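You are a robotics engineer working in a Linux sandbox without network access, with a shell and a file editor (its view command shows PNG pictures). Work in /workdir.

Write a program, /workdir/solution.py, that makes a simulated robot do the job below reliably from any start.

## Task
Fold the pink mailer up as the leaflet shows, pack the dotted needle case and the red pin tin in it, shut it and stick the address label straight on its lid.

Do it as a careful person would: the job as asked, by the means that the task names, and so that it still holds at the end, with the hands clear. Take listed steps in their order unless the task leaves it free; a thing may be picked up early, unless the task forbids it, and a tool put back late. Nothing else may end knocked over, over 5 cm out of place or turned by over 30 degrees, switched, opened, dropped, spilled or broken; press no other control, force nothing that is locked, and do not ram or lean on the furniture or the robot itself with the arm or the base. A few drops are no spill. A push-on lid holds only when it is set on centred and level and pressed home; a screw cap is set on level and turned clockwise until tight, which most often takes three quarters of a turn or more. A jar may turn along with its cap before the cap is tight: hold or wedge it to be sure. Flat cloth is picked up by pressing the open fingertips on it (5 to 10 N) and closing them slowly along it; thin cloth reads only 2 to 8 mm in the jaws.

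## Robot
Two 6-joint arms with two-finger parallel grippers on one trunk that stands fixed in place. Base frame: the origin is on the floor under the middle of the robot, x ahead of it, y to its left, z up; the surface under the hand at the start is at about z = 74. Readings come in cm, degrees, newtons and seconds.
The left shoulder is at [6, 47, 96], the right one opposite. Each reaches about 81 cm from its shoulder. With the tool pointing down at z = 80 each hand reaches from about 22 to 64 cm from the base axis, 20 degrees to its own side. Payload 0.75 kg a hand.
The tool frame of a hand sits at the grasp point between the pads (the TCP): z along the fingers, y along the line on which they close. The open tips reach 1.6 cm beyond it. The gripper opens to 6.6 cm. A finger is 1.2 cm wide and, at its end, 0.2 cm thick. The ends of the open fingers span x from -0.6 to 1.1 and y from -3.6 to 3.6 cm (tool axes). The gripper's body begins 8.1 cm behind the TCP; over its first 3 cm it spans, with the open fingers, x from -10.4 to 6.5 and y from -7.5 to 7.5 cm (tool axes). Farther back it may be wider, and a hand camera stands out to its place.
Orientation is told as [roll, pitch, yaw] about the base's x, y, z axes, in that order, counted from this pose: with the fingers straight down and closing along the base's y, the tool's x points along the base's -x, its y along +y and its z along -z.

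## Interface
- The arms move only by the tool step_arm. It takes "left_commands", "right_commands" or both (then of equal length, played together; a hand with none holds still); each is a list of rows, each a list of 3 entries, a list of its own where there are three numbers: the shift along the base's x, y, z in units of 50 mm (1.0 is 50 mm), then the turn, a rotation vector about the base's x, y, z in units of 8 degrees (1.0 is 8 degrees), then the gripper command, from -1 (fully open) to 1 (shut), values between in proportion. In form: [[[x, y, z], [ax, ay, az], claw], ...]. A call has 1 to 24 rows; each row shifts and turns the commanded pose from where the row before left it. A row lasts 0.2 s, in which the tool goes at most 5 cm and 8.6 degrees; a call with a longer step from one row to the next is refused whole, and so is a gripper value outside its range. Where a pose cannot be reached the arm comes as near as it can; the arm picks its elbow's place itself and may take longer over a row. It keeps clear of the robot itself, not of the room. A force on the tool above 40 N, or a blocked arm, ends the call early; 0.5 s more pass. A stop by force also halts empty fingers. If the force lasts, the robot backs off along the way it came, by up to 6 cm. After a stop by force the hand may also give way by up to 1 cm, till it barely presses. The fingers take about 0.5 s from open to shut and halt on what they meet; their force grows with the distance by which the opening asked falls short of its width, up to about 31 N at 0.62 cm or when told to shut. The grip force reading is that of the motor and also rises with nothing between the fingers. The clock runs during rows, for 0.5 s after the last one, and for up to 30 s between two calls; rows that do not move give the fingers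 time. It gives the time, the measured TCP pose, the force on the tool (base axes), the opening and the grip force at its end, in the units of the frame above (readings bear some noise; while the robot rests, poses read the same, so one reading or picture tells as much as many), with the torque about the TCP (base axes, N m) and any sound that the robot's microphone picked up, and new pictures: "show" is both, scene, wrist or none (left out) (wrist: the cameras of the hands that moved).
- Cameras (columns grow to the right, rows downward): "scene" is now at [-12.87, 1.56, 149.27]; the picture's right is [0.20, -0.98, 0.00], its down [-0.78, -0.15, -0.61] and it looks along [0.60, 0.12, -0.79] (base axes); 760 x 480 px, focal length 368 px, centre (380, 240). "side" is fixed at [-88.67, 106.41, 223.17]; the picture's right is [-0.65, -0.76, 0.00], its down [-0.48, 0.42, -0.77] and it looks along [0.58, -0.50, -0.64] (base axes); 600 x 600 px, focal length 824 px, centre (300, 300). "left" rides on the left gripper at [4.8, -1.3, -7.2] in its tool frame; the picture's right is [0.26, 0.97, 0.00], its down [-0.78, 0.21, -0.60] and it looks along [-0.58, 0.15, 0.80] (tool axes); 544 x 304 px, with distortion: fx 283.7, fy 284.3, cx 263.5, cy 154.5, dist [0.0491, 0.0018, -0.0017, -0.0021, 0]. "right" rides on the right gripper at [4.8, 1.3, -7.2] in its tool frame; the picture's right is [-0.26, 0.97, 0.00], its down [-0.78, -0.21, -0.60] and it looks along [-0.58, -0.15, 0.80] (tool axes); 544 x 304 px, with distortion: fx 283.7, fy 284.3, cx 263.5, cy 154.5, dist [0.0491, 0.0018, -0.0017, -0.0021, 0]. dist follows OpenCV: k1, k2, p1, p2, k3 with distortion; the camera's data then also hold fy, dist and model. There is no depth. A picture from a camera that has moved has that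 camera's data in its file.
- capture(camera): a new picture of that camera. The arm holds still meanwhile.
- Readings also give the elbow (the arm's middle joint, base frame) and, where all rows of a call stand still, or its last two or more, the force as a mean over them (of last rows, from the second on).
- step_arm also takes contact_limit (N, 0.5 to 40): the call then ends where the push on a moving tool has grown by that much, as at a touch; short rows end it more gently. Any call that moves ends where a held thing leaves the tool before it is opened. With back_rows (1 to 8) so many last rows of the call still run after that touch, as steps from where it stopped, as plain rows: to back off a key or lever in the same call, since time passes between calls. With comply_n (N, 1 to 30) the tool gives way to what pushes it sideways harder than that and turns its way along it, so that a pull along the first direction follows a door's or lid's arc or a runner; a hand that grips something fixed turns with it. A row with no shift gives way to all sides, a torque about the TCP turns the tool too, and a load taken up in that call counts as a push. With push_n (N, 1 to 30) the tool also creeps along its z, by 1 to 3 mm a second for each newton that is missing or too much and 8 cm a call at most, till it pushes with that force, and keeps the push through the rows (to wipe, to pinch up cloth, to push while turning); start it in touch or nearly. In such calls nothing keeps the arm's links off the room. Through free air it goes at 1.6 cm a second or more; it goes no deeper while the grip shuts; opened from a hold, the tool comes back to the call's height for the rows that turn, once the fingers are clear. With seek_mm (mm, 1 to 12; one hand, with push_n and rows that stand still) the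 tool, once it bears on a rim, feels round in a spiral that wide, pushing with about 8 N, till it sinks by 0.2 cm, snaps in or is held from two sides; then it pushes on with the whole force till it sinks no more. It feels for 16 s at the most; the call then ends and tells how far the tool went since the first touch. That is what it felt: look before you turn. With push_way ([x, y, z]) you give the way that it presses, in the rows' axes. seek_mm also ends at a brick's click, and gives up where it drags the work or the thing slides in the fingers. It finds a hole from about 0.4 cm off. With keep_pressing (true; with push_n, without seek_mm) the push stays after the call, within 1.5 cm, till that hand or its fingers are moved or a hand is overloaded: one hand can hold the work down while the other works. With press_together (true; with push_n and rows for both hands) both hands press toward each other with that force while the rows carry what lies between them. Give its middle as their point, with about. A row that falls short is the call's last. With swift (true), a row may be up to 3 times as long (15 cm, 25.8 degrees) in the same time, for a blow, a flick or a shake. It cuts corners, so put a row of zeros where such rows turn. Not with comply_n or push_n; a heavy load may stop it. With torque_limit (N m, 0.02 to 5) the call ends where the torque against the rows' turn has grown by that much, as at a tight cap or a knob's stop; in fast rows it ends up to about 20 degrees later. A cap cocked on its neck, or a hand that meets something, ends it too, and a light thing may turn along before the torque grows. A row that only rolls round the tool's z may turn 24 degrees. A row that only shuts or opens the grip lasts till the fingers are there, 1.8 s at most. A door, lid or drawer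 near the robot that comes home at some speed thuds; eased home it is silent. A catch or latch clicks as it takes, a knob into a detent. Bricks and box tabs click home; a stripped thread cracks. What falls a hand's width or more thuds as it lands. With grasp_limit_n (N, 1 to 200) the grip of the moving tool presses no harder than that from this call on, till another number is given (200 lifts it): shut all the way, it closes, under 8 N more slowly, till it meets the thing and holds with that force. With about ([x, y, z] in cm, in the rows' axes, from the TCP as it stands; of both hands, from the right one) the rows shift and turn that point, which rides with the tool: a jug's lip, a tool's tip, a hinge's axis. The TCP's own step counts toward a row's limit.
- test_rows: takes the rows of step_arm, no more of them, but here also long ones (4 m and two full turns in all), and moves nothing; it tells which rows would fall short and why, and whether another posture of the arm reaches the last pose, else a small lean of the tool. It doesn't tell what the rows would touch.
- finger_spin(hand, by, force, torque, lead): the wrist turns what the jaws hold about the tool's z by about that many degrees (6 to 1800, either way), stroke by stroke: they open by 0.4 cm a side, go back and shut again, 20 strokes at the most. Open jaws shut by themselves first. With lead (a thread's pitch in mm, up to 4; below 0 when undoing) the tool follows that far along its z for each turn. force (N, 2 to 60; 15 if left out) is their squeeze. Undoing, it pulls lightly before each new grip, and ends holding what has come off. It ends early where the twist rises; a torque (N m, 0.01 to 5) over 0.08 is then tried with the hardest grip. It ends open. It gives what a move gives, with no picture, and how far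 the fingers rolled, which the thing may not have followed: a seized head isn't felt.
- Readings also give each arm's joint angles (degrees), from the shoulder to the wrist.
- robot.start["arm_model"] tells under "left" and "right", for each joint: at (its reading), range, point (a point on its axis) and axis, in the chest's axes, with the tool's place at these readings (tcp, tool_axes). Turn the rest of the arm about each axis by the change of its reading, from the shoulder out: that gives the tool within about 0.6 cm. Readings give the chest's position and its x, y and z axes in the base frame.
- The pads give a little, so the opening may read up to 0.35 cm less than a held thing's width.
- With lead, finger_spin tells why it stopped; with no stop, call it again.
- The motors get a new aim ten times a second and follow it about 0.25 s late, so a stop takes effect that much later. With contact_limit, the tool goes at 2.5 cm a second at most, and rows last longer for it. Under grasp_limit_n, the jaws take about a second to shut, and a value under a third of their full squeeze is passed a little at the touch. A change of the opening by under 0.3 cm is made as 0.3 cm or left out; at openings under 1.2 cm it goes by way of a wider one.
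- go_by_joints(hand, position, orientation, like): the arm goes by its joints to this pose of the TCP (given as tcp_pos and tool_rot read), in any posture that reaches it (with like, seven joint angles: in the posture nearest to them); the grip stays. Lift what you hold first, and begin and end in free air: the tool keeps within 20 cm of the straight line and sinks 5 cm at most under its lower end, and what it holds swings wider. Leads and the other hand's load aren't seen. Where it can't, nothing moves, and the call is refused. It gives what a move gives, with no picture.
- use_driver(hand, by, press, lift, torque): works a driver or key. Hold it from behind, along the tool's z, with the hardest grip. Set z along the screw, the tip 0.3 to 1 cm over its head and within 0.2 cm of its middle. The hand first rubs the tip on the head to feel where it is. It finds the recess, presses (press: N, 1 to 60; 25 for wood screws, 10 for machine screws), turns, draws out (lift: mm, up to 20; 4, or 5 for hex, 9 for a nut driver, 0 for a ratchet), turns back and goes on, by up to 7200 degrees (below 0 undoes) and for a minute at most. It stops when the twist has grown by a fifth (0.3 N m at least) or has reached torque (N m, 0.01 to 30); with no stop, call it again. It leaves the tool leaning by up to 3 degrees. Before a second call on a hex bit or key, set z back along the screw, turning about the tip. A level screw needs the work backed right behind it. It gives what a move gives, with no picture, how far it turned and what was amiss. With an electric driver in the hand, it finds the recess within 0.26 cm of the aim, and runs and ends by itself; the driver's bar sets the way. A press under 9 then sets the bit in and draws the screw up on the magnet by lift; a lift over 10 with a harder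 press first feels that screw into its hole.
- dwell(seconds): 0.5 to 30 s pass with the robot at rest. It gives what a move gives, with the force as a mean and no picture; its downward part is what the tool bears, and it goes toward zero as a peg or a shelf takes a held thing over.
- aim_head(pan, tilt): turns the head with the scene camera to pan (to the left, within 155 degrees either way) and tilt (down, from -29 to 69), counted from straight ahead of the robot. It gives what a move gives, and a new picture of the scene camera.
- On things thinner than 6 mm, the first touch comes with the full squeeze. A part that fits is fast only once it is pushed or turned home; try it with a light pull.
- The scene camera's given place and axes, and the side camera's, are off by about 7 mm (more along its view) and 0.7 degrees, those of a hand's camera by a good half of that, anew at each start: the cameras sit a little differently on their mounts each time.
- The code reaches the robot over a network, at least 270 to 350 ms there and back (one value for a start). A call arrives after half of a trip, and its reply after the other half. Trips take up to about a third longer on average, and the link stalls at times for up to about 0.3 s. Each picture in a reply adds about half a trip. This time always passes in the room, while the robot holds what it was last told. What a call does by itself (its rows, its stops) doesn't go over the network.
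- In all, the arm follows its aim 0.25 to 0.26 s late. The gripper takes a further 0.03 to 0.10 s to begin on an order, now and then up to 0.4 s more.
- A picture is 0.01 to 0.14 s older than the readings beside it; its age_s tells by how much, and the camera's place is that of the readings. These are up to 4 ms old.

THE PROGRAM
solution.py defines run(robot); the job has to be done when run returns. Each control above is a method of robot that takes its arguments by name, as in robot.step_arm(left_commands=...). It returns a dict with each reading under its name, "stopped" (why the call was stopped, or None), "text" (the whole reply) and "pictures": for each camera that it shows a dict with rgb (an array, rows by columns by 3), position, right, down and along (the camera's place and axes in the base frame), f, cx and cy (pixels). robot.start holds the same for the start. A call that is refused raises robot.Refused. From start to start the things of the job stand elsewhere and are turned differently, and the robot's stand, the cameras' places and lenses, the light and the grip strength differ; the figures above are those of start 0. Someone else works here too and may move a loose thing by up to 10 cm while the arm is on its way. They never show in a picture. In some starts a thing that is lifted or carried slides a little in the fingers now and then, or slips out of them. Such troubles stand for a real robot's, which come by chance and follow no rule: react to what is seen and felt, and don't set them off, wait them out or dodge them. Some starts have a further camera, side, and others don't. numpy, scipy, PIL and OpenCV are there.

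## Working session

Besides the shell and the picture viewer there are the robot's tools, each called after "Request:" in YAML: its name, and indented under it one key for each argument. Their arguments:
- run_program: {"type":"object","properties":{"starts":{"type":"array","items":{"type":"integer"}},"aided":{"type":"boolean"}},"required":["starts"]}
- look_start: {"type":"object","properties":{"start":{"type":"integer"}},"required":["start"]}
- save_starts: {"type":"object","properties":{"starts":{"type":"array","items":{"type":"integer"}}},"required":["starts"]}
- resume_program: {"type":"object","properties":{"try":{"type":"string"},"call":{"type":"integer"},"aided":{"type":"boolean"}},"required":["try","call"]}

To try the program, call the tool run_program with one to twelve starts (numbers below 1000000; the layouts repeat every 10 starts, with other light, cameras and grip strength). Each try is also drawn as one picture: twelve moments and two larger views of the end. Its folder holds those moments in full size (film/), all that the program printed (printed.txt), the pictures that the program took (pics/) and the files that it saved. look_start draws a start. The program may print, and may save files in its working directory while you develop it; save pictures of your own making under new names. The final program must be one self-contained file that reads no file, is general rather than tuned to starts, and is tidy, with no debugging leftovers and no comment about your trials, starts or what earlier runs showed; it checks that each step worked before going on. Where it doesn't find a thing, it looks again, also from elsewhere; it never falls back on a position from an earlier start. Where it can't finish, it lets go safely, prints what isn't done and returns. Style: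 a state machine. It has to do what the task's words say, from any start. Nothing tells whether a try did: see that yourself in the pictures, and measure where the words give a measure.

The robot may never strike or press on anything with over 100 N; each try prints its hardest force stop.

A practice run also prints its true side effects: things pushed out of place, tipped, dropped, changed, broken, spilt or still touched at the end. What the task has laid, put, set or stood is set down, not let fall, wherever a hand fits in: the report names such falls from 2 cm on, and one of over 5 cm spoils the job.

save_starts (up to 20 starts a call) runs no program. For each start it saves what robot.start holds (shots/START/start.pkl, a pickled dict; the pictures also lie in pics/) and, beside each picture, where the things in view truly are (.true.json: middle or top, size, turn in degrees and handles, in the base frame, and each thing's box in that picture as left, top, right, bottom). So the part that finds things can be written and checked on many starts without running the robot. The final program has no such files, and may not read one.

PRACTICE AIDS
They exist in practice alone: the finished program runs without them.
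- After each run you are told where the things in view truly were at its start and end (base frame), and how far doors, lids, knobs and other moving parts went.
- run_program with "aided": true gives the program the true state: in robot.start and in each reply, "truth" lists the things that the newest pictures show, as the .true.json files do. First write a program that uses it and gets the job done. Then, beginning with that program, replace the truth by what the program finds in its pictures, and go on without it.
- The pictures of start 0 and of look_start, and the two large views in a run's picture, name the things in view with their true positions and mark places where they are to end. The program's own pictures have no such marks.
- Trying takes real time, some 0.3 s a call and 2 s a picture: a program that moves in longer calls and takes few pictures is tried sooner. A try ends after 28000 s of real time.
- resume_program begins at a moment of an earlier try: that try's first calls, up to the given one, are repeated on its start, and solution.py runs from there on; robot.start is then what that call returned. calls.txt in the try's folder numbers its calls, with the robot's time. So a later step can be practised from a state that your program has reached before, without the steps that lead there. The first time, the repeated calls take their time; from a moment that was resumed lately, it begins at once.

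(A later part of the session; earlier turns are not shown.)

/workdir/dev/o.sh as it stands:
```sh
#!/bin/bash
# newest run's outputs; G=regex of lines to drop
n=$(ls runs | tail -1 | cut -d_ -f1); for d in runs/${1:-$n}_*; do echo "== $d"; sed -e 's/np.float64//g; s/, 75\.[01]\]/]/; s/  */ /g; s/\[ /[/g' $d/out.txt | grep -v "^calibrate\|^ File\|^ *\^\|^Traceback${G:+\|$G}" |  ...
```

Request:
resume_program:
  try: "038_start6"
  call: 95
  aided: true

```text
start 6: the program ran to its end; ended at 401 s after 27 calls; force stops 0; side effects: none; picture: runs/040_start6/film.png
truly, at the start (base frame, cm): pink mailer middle [29.6, -3.6, 75.0], turned -91.0 degrees; dotted needle case middle [46.8, 23.9, 75.7], turned -99.0 degrees; pink mailer inside top [30.0, -3.6, 75.2], turned -91.0 degrees; red pin tin middle [29.1, 20.5, 75.7], turned -108.0 degrees; address label middle [36.5, -32.8, 82.4], turned -91.0 degrees; pink mailer right outer wall middle [29.4, -14.7, 75.0], turned to 0.0 degrees (shut 90.0, open 0.0); pink mailer right back ear middle [37.1, -14.0, 75.0], turned to 0.0 degrees (shut 90.0, open 0.0); pink mailer right wall top middle [29.3, -17.8, 75.0], turned to -0.0 degrees (shut 90.0, open 0.0); pink mailer right inner wall middle [29.2, -20.8, 75.0], turned to -0.0 degrees (shut 90.0, open 0.0); pink mailer back wall middle [37.5, -3.8, 75.0], turned to -0.0 degrees (shut 90.0, open 0.0); black project board middle [36.6, -3.7, 74.4], turned -91.0 degrees; pink mailer right front ear middle [21.6, -13.6, 75.0], turned to -0.0 degrees (shut 90.0, open 0.0); pink mailer right lid wing middle [45.1, -13.1, 75.0], turned to 0.0 degrees (shut 90.0, open 0.0); pink mailer left inner wall middle [30.0, 13.6, 75.0], turned to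 -0.0 degrees (shut 90.0, open 0.0); pink mailer left wall top middle [30.0, 10.6, 75.0], turned to -0.0 degrees (shut 90.0, open 0.0); pink mailer left outer wall middle [29.9, 7.5, 75.0], turned to 0.0 degrees (shut 90.0, open 0.0)
truly, at the end (base frame, cm): pink mailer middle [34.9, -1.3, 75.0], turned -93.0 degrees; dotted needle case middle [46.8, 23.9, 75.7], turned -99.0 degrees; pink mailer inside top [35.3, -1.3, 75.2], turned -93.0 degrees; red pin tin middle [28.8, 21.7, 75.7], turned -96.0 degrees; address label middle [36.5, -32.8, 82.4], turned -91.0 degrees; pink mailer left wall top middle [35.6, 10.4, 79.7], turned to 44.4 degrees (shut 90.0, open 0.0); pink mailer left inner wall middle [35.4, 8.1, 81.3], turned to 54.9 degrees (shut 90.0, open 0.0); pink mailer right lid wing middle [40.5, -10.8, 85.6], turned to 0.6 degrees (shut 90.0, open 0.0); pink mailer right inner wall middle [34.0, -18.4, 75.9], turned to 16.1 degrees (shut 90.0, open 0.0); pink mailer left lid wing middle [41.5, 7.5, 85.6], turned to 0.6 degrees (shut 90.0, open 0.0); pink mailer left outer wall middle [35.5, 8.7, 77.2], turned to 51.2 degrees (shut 90.0, open 0.0); pink mailer right wall top middle [34.1, -15.5, 75.1], turned to 0.1 degrees (shut 90.0, open 0.0); pink mailer left front ear middle [32.2, 7.1, 77.8], turned to 82.7 degrees (shut 90.0, open 0.0); pink mailer right front ear middle [31.3, -9.4, 77.8], turned to 83.0 degrees (shut 90.0, open 0.0); pink mailer right back ear middle [37.6, -9.8, 77.9], turned to 80.2 degrees (shut 90.0, open 0.0); pink mailer right outer wall middle [34.3, -12.4, 75.1], turned to 0.8 degrees (shut 90.0, open 0.0)
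truly, parts that move: pink mailer right outer wall turns from 90 (shut) to 0 (open) degrees: 0 at the start, 0 to 0.8 on the way, 0.8 at the end; pink mailer right back ear turns from 90 (shut) to 0 (open) degrees: 0 at the start, 0 to 83.9 on the way, 80.2 at the end; pink mailer right wall top turns from 90 (shut) to 0 (open) degrees: -0 at the start, -0 to 0.1 on the way, 0.1 at the end; pink mailer right inner wall turns from 90 (shut) to 0 (open) degrees: -0 at the start, -0 to 16.1 on the way, 16.1 at the end; pink mailer back wall turns from 90 (shut) to 0 (open) degrees: -0 at the start, -0 to 77.2 on the way, 77.2 at the end; pink mailer right front ear turns from 90 (shut) to 0 (open) degrees: -0 at the start, -0 to 83.1 on the way, 83 at the end; pink mailer right lid wing turns from 90 (shut) to 0 (open) degrees: 0 at the start, 0 to 0.6 on the way, 0.6 at the end; pink mailer left inner wall turns from 90 (shut) to 0 (open) degrees: -0 at the start, -0 to 94.9 on the way, 54.9 at the end
```

```bash
cd /workdir; dev/o.sh | sed 's/M\[[^ ]* [^ ]*\/0//'
```

```text
== runs/040_start6
model restored 6 95 341.6 341.6
## stage 6
 press [0. 0. -13.2] [-3.3 -1.8 18.9] |  BW=77 FW=87 LBE=86 LFE=83 LIW=17 RBE=84 RFE=83
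 raise [0.14 0.03 0.06] [-0.3 1.6 -2.7] |  BW=77 FW=87 LBE=86 LFE=83 LIW=33 LOW=14 LWT=10 RBE=84 RFE=83
 raise [0.14 -0.18 -0.34] [-1.4 2.3 1.7] |  BW=77 FW=86 LIW=31 LOW=87 LWT=9 RBE=84 RFE=83
 over [0.06 -0.27 -0.35] [-3.3 4.5 2.1] 5.03 |  BW=77 FW=85 LBE=90 LFE=90 LIW=38 LOW=90 LWT=15 RBE=84 RFE=83
 over [-0.04 -0.23 -0.42] [-0.9 0.7 4.7] 2.85 |  BW=77 FW=85 LBE=92 LFE=90 LIW=52 LOW=90 LWT=48 RBE=84 RFE=83
 wall ear 0.2 |  LBE=91 LFE=89 LIW=50 LOW=90 LWT=53 RBE=83 RFE=83
 wall held [0.03 -0.05 -0.19] [-1. -0.6 6.6] |  LBE=89 LFE=89 LIW=49 LOW=89 LWT=54 RBE=83 RFE=83
 over [-0.2 -0.33 -0.58] [-1.6 2.2 5.9] 2.7 |  LBE=89 LFE=88 LIW=61 LOW=83 LWT=68 RBE=83 RFE=83
 ! 15 stopped in row 3 (left hand): the held thing left the tool; the commanded pose is now the measured one
 over [-0.39 -0.51 -0.98] [-0.6 -1. 3. ] 2.42 |  LBE=89 LFE=89 LIW=81 LOW=88 LWT=78 RBE=83 RFE=83
 over [-0.28 -0.52 -0.76] [-1.2 1.1 1.9] 2.15 |  LBE=89 LFE=89 LIW=83 LOW=89 LWT=83 RBE=82 RFE=83
 over [0.13 -0.36 0.24] [-6.1 8.2 15.5] 1.5 |  LBE=89 LFE=89 LIW=93 LOW=89 LWT=77 RBE=82 RFE=83
 pressed 1.48 [-0.2 -1.5 21.1] |  LBE=89 LFE=89 LIW=94 LOW=89 LWT=77 RBE=82 RFE=83
 squeezed 1.48 |  LBE=89 LFE=89 LIW=94 LOW=89 LWT=76 RBE=82 RFE=83
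 pressed 1.45 [-0.5 0.1 20.2] |  LBE=89 LFE=89 LIW=95 LOW=89 LWT=76 RBE=82 RFE=83
 open 5.05 [-0.3 2.7 -0.7] | M[35.0, -1.5]-93/1 LBE=89 LFE=89 LIW=78 LOW=86 LWT=66 RBE=81 RFE=83
 left |  LFE=83 LIW=55 LOW=51 LWT=44 RBE=80 RFE=83
look 0.77 |  LFE=83 LIW=55 LOW=51 LWT=44 RBE=80 RFE=83 RIW=16
 n 27 t 400 [35.07 -1.45 75.16] -92.7 {'front': 87, 'back': 85, 'lid': -2, 'Ri': 17, 'Rfe': 83, 'Rbe': 84, 'Lo': 100, 'Lr': 108, 'Li': 93, 'Lfe': 90, 'Lbe': 90}
EXC Failed('side') [('main', 1340), ('<lambda>', 1338), ('side', 1336), ('need', 1304)]
real 92
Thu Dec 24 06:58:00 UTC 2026
```

```bash
cd /workdir; ls dev runs | head -120; wc -l dev/*.py
```

```text
dev:
arm.py
base.py
build.py
bundle.py
cam.py
dbg.py
dry.py
e1.py
e10.py
e11.py
e12.py
e13.py
e14.py
e15.py
e16.py
e17.py
e18.py
e19.py
e2.py
e20.py
e21.py
e22.py
e23.py
e24.py
e25.py
e3.py
e4.py
e5.py
e6.py
e7.py
e8.py
e9.py
fake.py
fitoff.py
fold.py
geo.py
hull.py
kin.py
lg.py
lib0.py
mk.sh
model.py
mont.py
o.sh
off.py
plan.py
room.py
show.sh
sight.py
starts.json

runs:
002_start2
003_start2
004_start9
005_start2
005_start9
006_start2
006_start7
008_start19
008_start29
008_start39
008_start9
009_start17
009_start27
009_start37
009_start7
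010_start17
010_start27
010_start37
010_start47
010_start57
010_start7
011_start7
012_start7
013_start7
014_start7
015_start7
016_start7
017_start17
018_start17
019_start17
020_start17
021_start17
022_start19
022_start29
022_start9
023_start19
023_start29
023_start9
024_start5
024_start7
024_start9
025_start5
025_start7
025_start9
026_start5
026_start7
026_start9
027_start5
027_start7
027_start9
028_start0
028_start3
028_start5
028_start7
029_start17
029_start27
029_start6
029_start7
030_start1
030_start6
030_start7
031_start1
031_start6
031_start7
032_start6
032_start7
033_start6
   244 dev/arm.py
    66 dev/base.py
    17 dev/build.py
    89 dev/bundle.py
    24 dev/cam.py
    50 dev/dbg.py
   101 dev/dry.py
    26 dev/e1.py
    19 dev/e10.py
    27 dev/e11.py
    37 dev/e12.py
    27 dev/e13.py
    15 dev/e14.py
    22 dev/e15.py
    44 dev/e16.py
    37 dev/e17.py
    33 dev/e18.py
    32 dev/e19.py
    27 dev/e2.py
    31 dev/e20.py
    37 dev/e21.py
    49 dev/e22.py
    37 dev/e23.py
    46 dev/e24.py
    18 dev/e25.py
    13 dev/e3.py
     8 dev/e4.py
    30 dev/e5.py
    29 dev/e6.py
    29 dev/e7.py
    23 dev/e8.py
    27 dev/e9.py
     2 dev/fake.py
    23 dev/fitoff.py
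   382 dev/fold.py
    76 dev/geo.py
    11 dev/hull.py
    26 dev/kin.py
     7 dev/lg.py
   104 dev/lib0.py
   128 dev/model.py
    19 dev/mont.py
    24 dev/off.py
    39 dev/plan.py
    28 dev/room.py
   312 dev/sight.py
  2495 total
```

```bash
cd /workdir; cat dev/fold.py
```

```text
# ----------------------------------------------------------------- folding

def rest_angle(bend, held=False):
    """Where a crease comes to rest after it has been bent this far, and perhaps held there a while."""
    return (0.625 if held else 0.55) * max(bend - 8, 0)


def across(R, way):
    """The line on which the jaws close, pointing the same way as `way`."""
    return R[:, 1] * np.sign(R[:, 1] @ way)


def outward(box, name):
    """The way in which a flap points while the mailer lies flat."""
    return box.way(*PANELS[name][2], 0)


def free_edge(box, name, aside):
    """A point on the outer face of a flap's free edge, and the way in which the flap points."""
    _, _, out, outline = PANELS[name]
    u, v = np.multiply(out, np.dot(outline, out).max()) + aside * np.abs(out[::-1])
    return box.at(u, v, -SKIN, name), box.frames[name][0] @ vec(*out, 0)


def stance(box, s, out, ahead, roll):
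    """Tool axes for a hand that leans out to side s and towards the front; at roll 0 its camera is on the lid's side."""
    return leaning(box.way(s * np.tan(np.radians(out)), -np.tan(np.radians(ahead)), 1),
                   box.way(-s * sin(roll), cos(roll), 0))


def spring(box, name, rest, stiffness, radius):
    """The force with which a flap must be pushed at this distance from its crease."""
    angle = box.angle[name]
    return stiffness * max(angle - max(rest, rest_angle(angle)), 0) / radius * box.frames[name][0][:, 2]


def against(box, name, u, v, R):
    """Where the shut fingers go to touch a panel's outer face, their tip before the point (u, v)."""
    axes = box.frames[name][0]
    fingers = np.array([(x, y * (0.2 + 0.25 * back), -back) for back in np.arange(0, 6, 0.25) for y in (-1, 1)
                        for x in np.linspace(-0.6 - 0.42 * back, 0.6 + 0.15 * back, 7)]) @ R.T @ axes
    reach = max(z for x, y, z in fingers if inside_outline(PANELS[name][3], (u + x, v + y)))
    return box.at(u, v, -SKIN - reach, name)


def under_edge(box, name, aside, R, width, out, bite=1.4):
    """Where the hand is when the pad of its outer finger bears a raised flap."""
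    edge, way = free_edge(box, name, aside)
    pad = -R[:, 2]
    if way @ out < pad @ out:
        pad = way
    bite = min(bite, (edge[2] - box.place[2] - 0.25) / max(pad[2], 0.01)) if way @ out > 0 else bite
    return edge - bite * pad - across(R, out) * width / 2


class Folder(Base):
    def hand(self, s):
        """The arm on the side of the mailer where u has this sign."""
        return self.right if s > 0 else self.left

    def room(self, arm, tip, R, width=GAPE):
        """How freely a hand stands at a pose: 1 is enough."""
        return min(ease(arm, tip, R) / 5, 2 * clearance(hull(tip, R, width), self.blocks), 1.5)

    def look_pose(self, s):
        return self.box.at(17 * s, -1.5, 10.5), stance(self.box, s, 5, 4, -90)

    def look(self, expected=(), shift=1.0, twist=4):
        """Draws both hands back and measures the mailer; `expected` is {crease: (angle, doubt)}."""
        self.belief.expect(dict(expected))
        for attempt in range(3):
            if attempt:
                self.survey()
            self.belief.loosen(shift, twist)
            self.travel({self.hand(s): self.look_pose(s) for s in (-1, 1)}, OPEN, show="wrist", grasp_limit_n=200)
            share = self.belief.observe([self.view(arm.name) for arm in self.arms], (0, -9, 9), 70)
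            self.report("look", round(share, 2))
            if share > FITS:
                return
        raise Failed("the mailer cannot be made out")

    def glance(self, arm):
        """Checks in a hand's picture that the mailer is still about where it was taken to be."""
        before = self.box
        self.belief.loosen(0.7, 2)
        share = self.belief.observe([self.view(arm.name)])
        self.report("  glance", round(share, 2), self.box.place - before.place, round(self.box.yaw - before.yaw, 1))
        return share > FITS and np.linalg.norm(self.box.place - before.place) < 2.5 and abs(self.box.yaw - before.yaw) < 6

    def approach(self, poses, grips, back=7):
        """Takes hands to {arm: (tip, R)}, the last stretch along their fingers."""
        paths = {arm: arm.swing_to(tip - back * R[:, 2], R) for arm, (tip, R) in poses.items()}
        longest = max(map(len, paths.values()))
        for arm, (tip, R) in poses.items():
            paths[arm][0].grip = grips[arm]
            paths[arm] += [Way()] * (longest - len(paths[arm])) + [Way(tip - 1.5 * R[:, 2], rows=3), Way(tip, rows=3)]
        return self.move(paths, step=4.5, swing=8, grasp_limit_n=200)

    def press(self, arm, force=21):
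        """Presses down with the fingertips where they stand, until the arm reads this force."""
        for _ in range(5):
            missing = force - arm.force[2]
            if missing < 3 and arm.push[2]:
                break
            self.go(arm, Way(push=arm.push - np.clip(0.75 * missing, 2, 13) * Z, rows=2), free=False, leading=0)
        self.report("   press", arm.push, arm.force)

    def leave(self, *arms, back=8):
        """Draws hands back along their fingers."""
        return self.move({arm: [Way(push=np.zeros(3), rows=2), Way(arm.aimed[0] - back * arm.aimed[1][:, 2])]
                          for arm in arms})

    def lift_plan(self, arm, name, aside):
        """The best upright stance and inward tilt for lifting a flat flap, after their score."""
        edge, out = free_edge(self.box, name, aside)[0], outward(self.box, name)
        along, options = np.cross(Z, out), []
        for slant in (0, 0.18, -0.18, 0.36, -0.36):
            for camera in (along, -along):
                R = leaning(Z + slant * along, camera)
                first = self.room(arm, edge - 2.4 * out, turn(7 * along) @ R)
                for tilt in (42, 34, 26):
                    tilted = turn(-tilt * along) @ R
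                    free = min(first, self.room(arm, edge - 6.5 * out + 3 * across(tilted, out), tilted), 1)
                    options.append((4 * free + tilt / 42 - (3 if name == "front" else 0.6) * abs(slant)
                                    - 0.001 * np.linalg.norm(rotvec(R @ arm.aimed[1].T)), R, tilt))
                    if free >= min(first, 1):
                        break
        return max(options, key=lambda option: option[0])

    def lift_edge(self, arm, name, aside):
        """Clamps a flat flap between one fingertip at its edge and one pressed on the card, and tips it up."""
        _, upright, tilt = self.lift_plan(arm, name, aside)
        edge, out = free_edge(self.box, name, aside)[0], outward(self.box, name)
        along = np.cross(Z, out)
        self.report("  lift", name, tilt, round(upright[:, 2] @ along, 2))

        def posed(finger, side, lean, width, **more):
            R = turn(lean * along) @ upright
            return Way(finger - side * across(R, out) * width / 2, R, **more)

        start = posed(edge + 0.6 * out + 5 * Z, 1, 5.5, GAPE)
        self.travel({arm: (start.tip, start.R)}, OPEN, show="wrist")
        if not self.glance(arm):
            return False
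        edge = free_edge(self.box, name, aside)[0]
        start = posed(edge + 0.6 * out + 0.6 * Z, 1, 5.5, GAPE)
        self.go(arm, Way(start.tip + 1.5 * Z, rows=2), Way(start.tip, rows=3), grasp_limit_n=200)
        self.go(arm, Way(rows=5), Way(start.tip - 1.3 * out, rows=10), Way(rows=1), free=False,
                push_n=3, push_way=[0, 0, -1])
        tip, R = arm.pose()
        finger = edge - 0.7 * out + (tip + across(R, out) * GAPE / 2 - edge)[2] * Z
        self.belief.state[POSE[:2]] -= 0.9 * out[:2]
        arm.goal = arm.solve(posed(finger, 1, 5.5, GAPE).tip, start.R, arm.goal)[0]
        arm.told = arm.goal + arm.lead
        steps = [(3.4, GAPE), (2.4, 6.28), (1.3, 5.96)] if name == "front" else [(3.9, GAPE), (2.9, 6.28), (1.9, 5.96), (0.9, 5.64)]
        self.go(arm, posed(finger, 1, *steps[0], push=-10 * Z - 3 * out, rows=4), free=False, leading=0)
        self.press(arm, 24)
        push = arm.push
        self.go(arm, *[posed(finger + 0.115 * max(2.4 - lean, 0) * Z - (GAPE - width) / 4 * out, 1, lean, width,
                             grip=jaws(width), push=push, rows=4) for lean, width in steps[1:]], free=False, leading=0)
        self.grip(arm, SHUT, 6)
        clamped, (tip, R) = arm.width, arm.aimed
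        anchor = tip - across(R, out) * clamped / 2
        for leans in (np.linspace(steps[-1][0], -16, 7), np.linspace(-16, -tilt, 7)):
            self.go(arm, *[posed(anchor, -1, lean, clamped - 0.6 * sin(lean) ** 2, push=push, rows=2)
                           for lean in leans[1:]], free=False)
            self.report("   tilt", round(leans[-1]), round(clamped, 2), arm.width, arm.force)
            held = arm.width > clamped - 1.0
            if not held:
                break
        tip, R = arm.aimed
        self.insist(arm, Way(push=0.6 * push), Way(tip + 0.2 * across(R, out), grip=jaws(arm.width + 0.45), rows=2),
                    Way(anchor + across(R, out) * GAPE / 2 + 0.3 * Z, grip=OPEN, rows=2),
                    Way(tip + out + 3.5 * Z, turn(0.4 * tilt * along) @ R))
        self.belief.expect({name: (rest_angle((1.35 if "ear" in name[0] else 1.0) * tilt) if held else 4, 6)})
        return held

    def take_plan(self, name, aside):
        """A stance in which the left hand can take a raised flap, and where the right one holds the mailer down."""
        box, arm, holder = self.box, self.left, self.right
        edge, out = free_edge(box, name, aside)[0], outward(box, name)
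        poses = [(edge - 2.4 * out, leaning(Z + 0.2 * out + slant * box.v, camera))
                 for slant in (0, 0.15, -0.15, 0.3, -0.3) for camera in (-box.v, box.v)]
        tip, R = max(poses, key=lambda pose: min(self.room(arm, *pose), 1) - abs(pose[1][:, 2] @ box.v)
                     - 0.002 * abs(arm.posture(*pose)[0][5] - 50))
        body, options = np.vstack([hull(tip, R), hull(tip - 2 * out + 2 * Z, R, 1)]), []
        for u, v in ((5, aside), (7, aside), (7, aside / 2), (5, 0), (1, aside)):
            for lean in (-out, -Y, unit(-Y - out)):
                for camera in (out, box.v, -box.v):
                    hold = box.at(u, v, SKIN), leaning(Z + 0.47 * lean, camera)
                    options.append((min(gap(body, hull(*hold, 0)), 3) + 2 * min(self.room(holder, *hold, 0), 1)
                                    - 0.05 * abs(v - aside) - 0.02 * u, hold))
        return R, max(options, key=lambda option: option[0])[1]

    def take_flap(self, name, aside):
        """Takes a raised flap between the left hand's jaws, turning it nearly upright."""
        box, arm, out = self.box, self.left, outward(self.box, name)
        R, hold = self.take_plan(name, aside)
        ways = []
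        for k, width in zip(np.linspace(0, 1, 6), (4.5, 4.5, 3.5, 2.5, 1.7, 1.2)):
            angle = box.angle[name] + k * (76 - box.angle[name])
            bent = box.bent({name: angle} if "ear" in name[0] else {name: angle - 36 * k, ("rim", -1): 12 * k, ("outer", -1): 24 * k})
            ways.append(Way(under_edge(bent, name, aside, R, width, out, 2.2) - 0.15 * out, R, jaws(width), rows=3))
        self.approach({arm: (ways[0].tip + 1.1 * out, R), self.right: hold}, {arm: jaws(4.5), self.right: SHUT}, 5)
        self.press(self.right)
        self.go(arm, *ways, free=False)
        self.grip(arm, SHUT)
        self.leave(self.right, back=12)
        self.report("  take", arm.width)
        return 0.1 < arm.width < 0.7

    def drag(self, arm, stops):
        """Slides the mailer, held by one hand, through these (place, yaw)."""
        box, (tip, R) = self.box, arm.aimed
        held, yaw, ways = box.local(tip), box.yaw, [Way(tip + 0.4 * Z, rows=2)]
        for place, yaw in stops:
            there = Mailer(place, yaw, list(box.angle.values()))
            ways.append(Way(there.at(*held) + 0.4 * Z, there.R @ box.R.T @ R))
        self.go(arm, *ways, Way(ways[-1].tip - 0.4 * Z, rows=3), step=1.2, swing=4)
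        self.belief.state[POSE] = *stops[-1][0], yaw

    def bend_front(self, target):
        """Pushes the raised front wall over, so far that it springs back to upright."""
        box, arm, holder, ways = self.box, self.right, self.left, []
        rest = box.angle["front"]
        for angle in np.linspace(rest, target, 14):
            bent = box.bent({"front": angle})
            R = stance(box, 1, 8, np.interp(angle, (25, 110), (7, 25)), -90)
            width = np.interp(angle, (60, 130), (GAPE, 4.5))
            ways.append(Way(under_edge(bent, "front", 2.6, R, width, -box.v), R, jaws(width),
                            spring(bent, "front", rest, 0.67, 4.6) * (0.7, 0.7, 1) + 1.5 * box.v * (angle < 70)
                            - 0.4 * max(angle - 142, 0) * Z, rows=2))
        hold = box.at(-4.5, 3.2, SKIN), stance(box, -1, 33, -8, 90)
        self.approach({arm: (ways[0].tip - 1.0 * box.v, ways[0].R), holder: hold}, {arm: ways[0].grip, holder: SHUT}, 6)
        self.press(holder, 25)
        for part in (ways[:8], ways[8:] + [Way(rows=24)]):
            self.go(arm, *part, free=False)
            self.report("   front", box.local(arm.tip) - box.local(arm.aimed[0]), arm.force)
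        back = [way for way in ways[::-1] if way.tip @ box.v > under_edge(box.bent({"front": 84}), "front", 2.6, way.R, 6, -box.v) @ box.v]
        self.go(arm, *[Way(way.tip, way.R, way.grip) for way in back[1::2] + back[-1:]], Way(back[-1].tip - 0.5 * box.v + 5 * Z))
        self.leave(holder)

    @staticmethod
    def ear_pinch(box):
        """The pose in which the fingers lie along the left back ear, slanted towards the lid."""
        R = box.frames["back ear", -1][0]
        return box.at(-9.9, 8.0, 0, ("back ear", -1)), leaning(R @ vec(-cos(36), sin(36), 0), R[:, 1])

    def bend_back(self, target):
        """Pinches the left back ear and rolls the back wall over the base, which the board holds flat."""
        box, arm, ear, ways = self.box, self.left, ("back ear", -1), []
        for angle in np.linspace(max(box.angle["back"], 14), target, 15):
            bent = box.bent({"back": angle, ear: np.interp(angle, (14, 90, 160), (42, 0, -30)),
                             "lid": min(0, 1.7 * (152 - angle))})
            ways.append(Way(*self.ear_pinch(bent), push=-np.interp(angle, (60, 150), (0, 9)) * Z, rows=2))
        self.approach({arm: (ways[0].tip, ways[0].R)}, {arm: jaws(3.2)}, 5)
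        self.grip(arm, SHUT)
        self.report("  pinch", arm.width)
        if not 0.1 < arm.width < 0.7:
            self.leave(arm)
            return
        for part in (ways[1:8], ways[8:] + [Way(rows=24)]):
            self.go(arm, *part)
            self.report("   roll", arm.tip - arm.aimed[0], rotvec(arm.pose()[1] @ arm.aimed[1].T), arm.force, arm.width)
        self.go(arm, *ways[-2:6:-1])
        self.grip(arm, jaws(3.5))
        self.leave(arm, back=6)

    def hold_base(self, s):
        """Where the other hand holds the base down while side s is folded."""
        box = self.box
        return box.at(-3.8 * s, 0.3, SKIN), stance(box, -s, 13, 11, 0)

    def ear_ways(self, ear, target):
        """A fingertip's path round an ear's hinge, from behind the ear to the target angle."""
        box, (kind, s), ways = self.box, ear, []
        t, rest, wall = (1 if kind == "back ear" else -1), box.angle[ear], PANELS[ear][0]
        stances = np.array(((40, -24, -100), (44, 0, -118), (44, 14, -162)) if t > 0 else
                           ((34, -10, -55), (42, -8, -80), (42, -9, -105)))
        for angle in np.linspace(rest - 14, target, 14):
            bent = box.bent({ear: angle, wall: box.angle[wall] + np.interp(angle, (80, 140), (0, 7))})
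            R = stance(box, s, *[np.interp(angle, (0, 75, 150), column) for column in stances.T])
            radius = np.interp(angle, (30, 85, 135), (3.9, 3.2, 4.0))
            height = np.interp(angle, (10, 85, 150), (1.3, 1.8, 1.1))
            ways.append(Way(against(bent, ear, (EAR_U + radius) * s, (HALF_V + height) * t, R), R,
                            push=0.7 * spring(bent, ear, rest, 0.2, radius) * (1 - (angle > 90) * abs(box.v)), rows=2))
            ways[-1].angle = angle
        return ways

    def bend_ears(self, s, ears):
        """Pushes ears of one side far into the box, so that they spring back to square."""
        arm, holder = self.hand(s), self.hand(-s)
        for k, ear in enumerate(ears):
            target = 152 if ear[0] == "back ear" else 147
            ways = self.ear_ways(ear, target)
            poses = {arm: (ways[0].tip, ways[0].R), **({} if k else {holder: self.hold_base(s)})}
            self.approach(poses, {arm: SHUT, holder: SHUT}, 8)
            if not k:
                self.press(holder)
            for part in (ways[1:10], ways[10:] + [Way(rows=16)]):
                self.go(arm, *part, free=False)
                self.report("   ear", self.box.local(arm.tip) - self.box.local(arm.aimed[0]), arm.force)
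            back = [Way(way.tip, way.R) for way in ways[-2::-1] if way.angle > 70]
            self.go(arm, *back, Way(back[-1].tip - 7 * back[-1].R[:, 2]))
            self.belief.expect({ear: (rest_angle(target, True), 10)})
        self.leave(holder, back=9)

    def raise_side(self, s):
        """Pushes a side flap up from the board until it stands by itself."""
        box, arm, flap, out = self.box, self.hand(s), ("inner", s), s * self.box.u
        start, ways = box.angle[flap] + box.angle["rim", s], []
        for k in np.linspace(0, 1, 10):
            outer = box.angle["outer", s] * (1 - k) + 84 * k ** 1.2
            bent = box.bent({("outer", s): outer, ("rim", s): box.angle["rim", s] * (1 - k) + 16 * k,
                             flap: box.angle[flap] * (1 - k) + 26 * k})
            R = stance(box, s, np.interp(k, (0.2, 0.9), (8, 26)), 4, 180)
            width = np.interp(k, (0.4, 1), (GAPE, 4.5))
            ways.append(Way(under_edge(bent, flap, 0, R, width, out, 1.6), R, jaws(width),
                            (1 + k) * bent.frames[flap][0][:, 2] - out * (1 - k), rows=2))
        holder = self.hand(-s)
        self.approach({arm: (ways[0].tip + 1.0 * out, ways[0].R), holder: self.hold_base(s)}, {arm: OPEN, holder: SHUT}, 8)
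        self.press(holder)
        for part in (ways[:4], ways[4:]):
            self.go(arm, *part, free=False)
            self.report("   raise", box.local(arm.tip) - box.local(arm.aimed[0]), arm.force)
        self.go(arm, *[Way(way.tip, way.R, way.grip) for way in ways[-2:4:-1]], Way(ways[5].tip + 0.5 * out + 4.5 * Z))
        self.belief.expect({("outer", s): (42, 5), ("rim", s): (5, 5), flap: (17, 5)})

    def hold_back_wall(self, s):
        """Pinches the back ear of side s and pulls the back wall upright by it."""
        box, arm, ear, ways = self.box, self.hand(s), ("back ear", s), []
        for wall in np.linspace(box.angle["back"], 91, 3):
            bent = box.bent({"back": wall})
            R = bent.frames[ear][0]
            ways.append(Way(bent.at(s * (EAR_U + 3.1), HALF_V + 2.9, 0, ear),
                            leaning(R @ vec(s * sin(26), cos(26), 0), -s * R[:, 0]), push=-1.5 * len(ways) * Z, rows=3))
        self.approach({arm: (ways[0].tip, ways[0].R)}, {arm: jaws(2.6)}, 5)
        self.grip(arm, SHUT)
        self.report("   wall ear", arm.width)
        self.go(arm, *ways[1:], free=False)
        self.report("   wall held", box.local(arm.tip) - box.local(arm.aimed[0]), arm.force)

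    def roll_side(self, s):
        """Rolls a standing side flap over the ears with one finger, the other backing the wall, and squeezes it home."""
        box, arm, holder, flap, out, ways = self.box, self.hand(s), self.hand(-s), ("inner", s), s * self.box.u, []
        first = box.angle["outer", s], box.angle["rim", s], box.angle[flap]
        for *angles, reach, lean, slack, force in (
                (first[0] - 14, *first[1:], 3.3, 25, None, 0), (*first, 3.3, 25, None, 0.5), (60, 8, 24, 3.1, 25, None, 1.2),
                (76, 10, 30, 2.8, 25, None, 1.8), (90, 14, 36, 2.3, 25, None, 2.8), (91, 30, 40, 1.8, 25, 0.7, 4.5),
                (91, 50, 42, 1.6, 25, 0.2, 6), (90, 72, 44, 1.7, 22, 0.1, 7), (90, 90, 48, 2.1, 17, 0, 6),
                (89, 92, 66, 2.9, 9, 0, 3), (87, 92, 84, 3.8, 4, 0, 0)):
            bent = box.bent(dict(zip((("outer", s), ("rim", s), flap), angles)))
            R = stance(box, s, lean, 24 - 0.75 * lean, 180)
            finger = bent.at(s * (INNER_U + reach), 0, -SKIN - 0.15, flap)
            width = (np.interp(angles[0], (30, 80), (2, 5)) if slack is None else
                     min((HALF_U + SKIN + slack - box.local(finger)[0] * s) / cos(lean), GAPE))
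            push = force * bent.frames[flap][0][:, 2] if slack is None else -force * Z - 3 * Z * (angles[1] > 80)
            ways.append(Way(finger + across(R, out) * width / 2, R, jaws(width), push, rows=3))
        self.go(arm, Way(arm.aimed[0] + 1.5 * Z), Way(ways[0].tip + 5.5 * Z + 0.8 * out, ways[0].R, ways[0].grip), Way(rows=2),
                Way(ways[0].tip + 0.8 * out, rows=3))
        for part in (ways[1:5], ways[5:7]):
            self.go(arm, *part, free=False)
            self.report("   over", box.local(arm.tip) - box.local(arm.aimed[0]), arm.force, arm.width)
        self.leave(holder, back=8)
        self.hold_back_wall(-s)
        for part in (ways[7:8], ways[8:9], ways[9:10], ways[10:]):
            self.go(arm, *part, free=False)
            self.report("   over", box.local(arm.tip) - box.local(arm.aimed[0]), arm.force, arm.width)
        self.go(arm, Way(push=-12 * Z, rows=5), free=False)
        self.report("   pressed", arm.width, arm.force)
        self.grip(arm, SHUT, 15)
        self.report("   squeezed", arm.width)
        self.go(arm, Way(push=-12 * Z, rows=8), free=False, show="both")
        self.report("   pressed", arm.width, arm.force)
        self.insist(arm, Way(push=np.zeros(3)), Way(grip=jaws(5), rows=5))
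        self.grip(arm, jaws(5), 200)
        self.report("   open", arm.width, arm.force)
        self.leave(arm, back=7)
        self.report("   left")
        self.insist(holder, Way(push=np.zeros(3)), Way(grip=jaws(2.6), rows=4))
        self.leave(holder, back=6)
```

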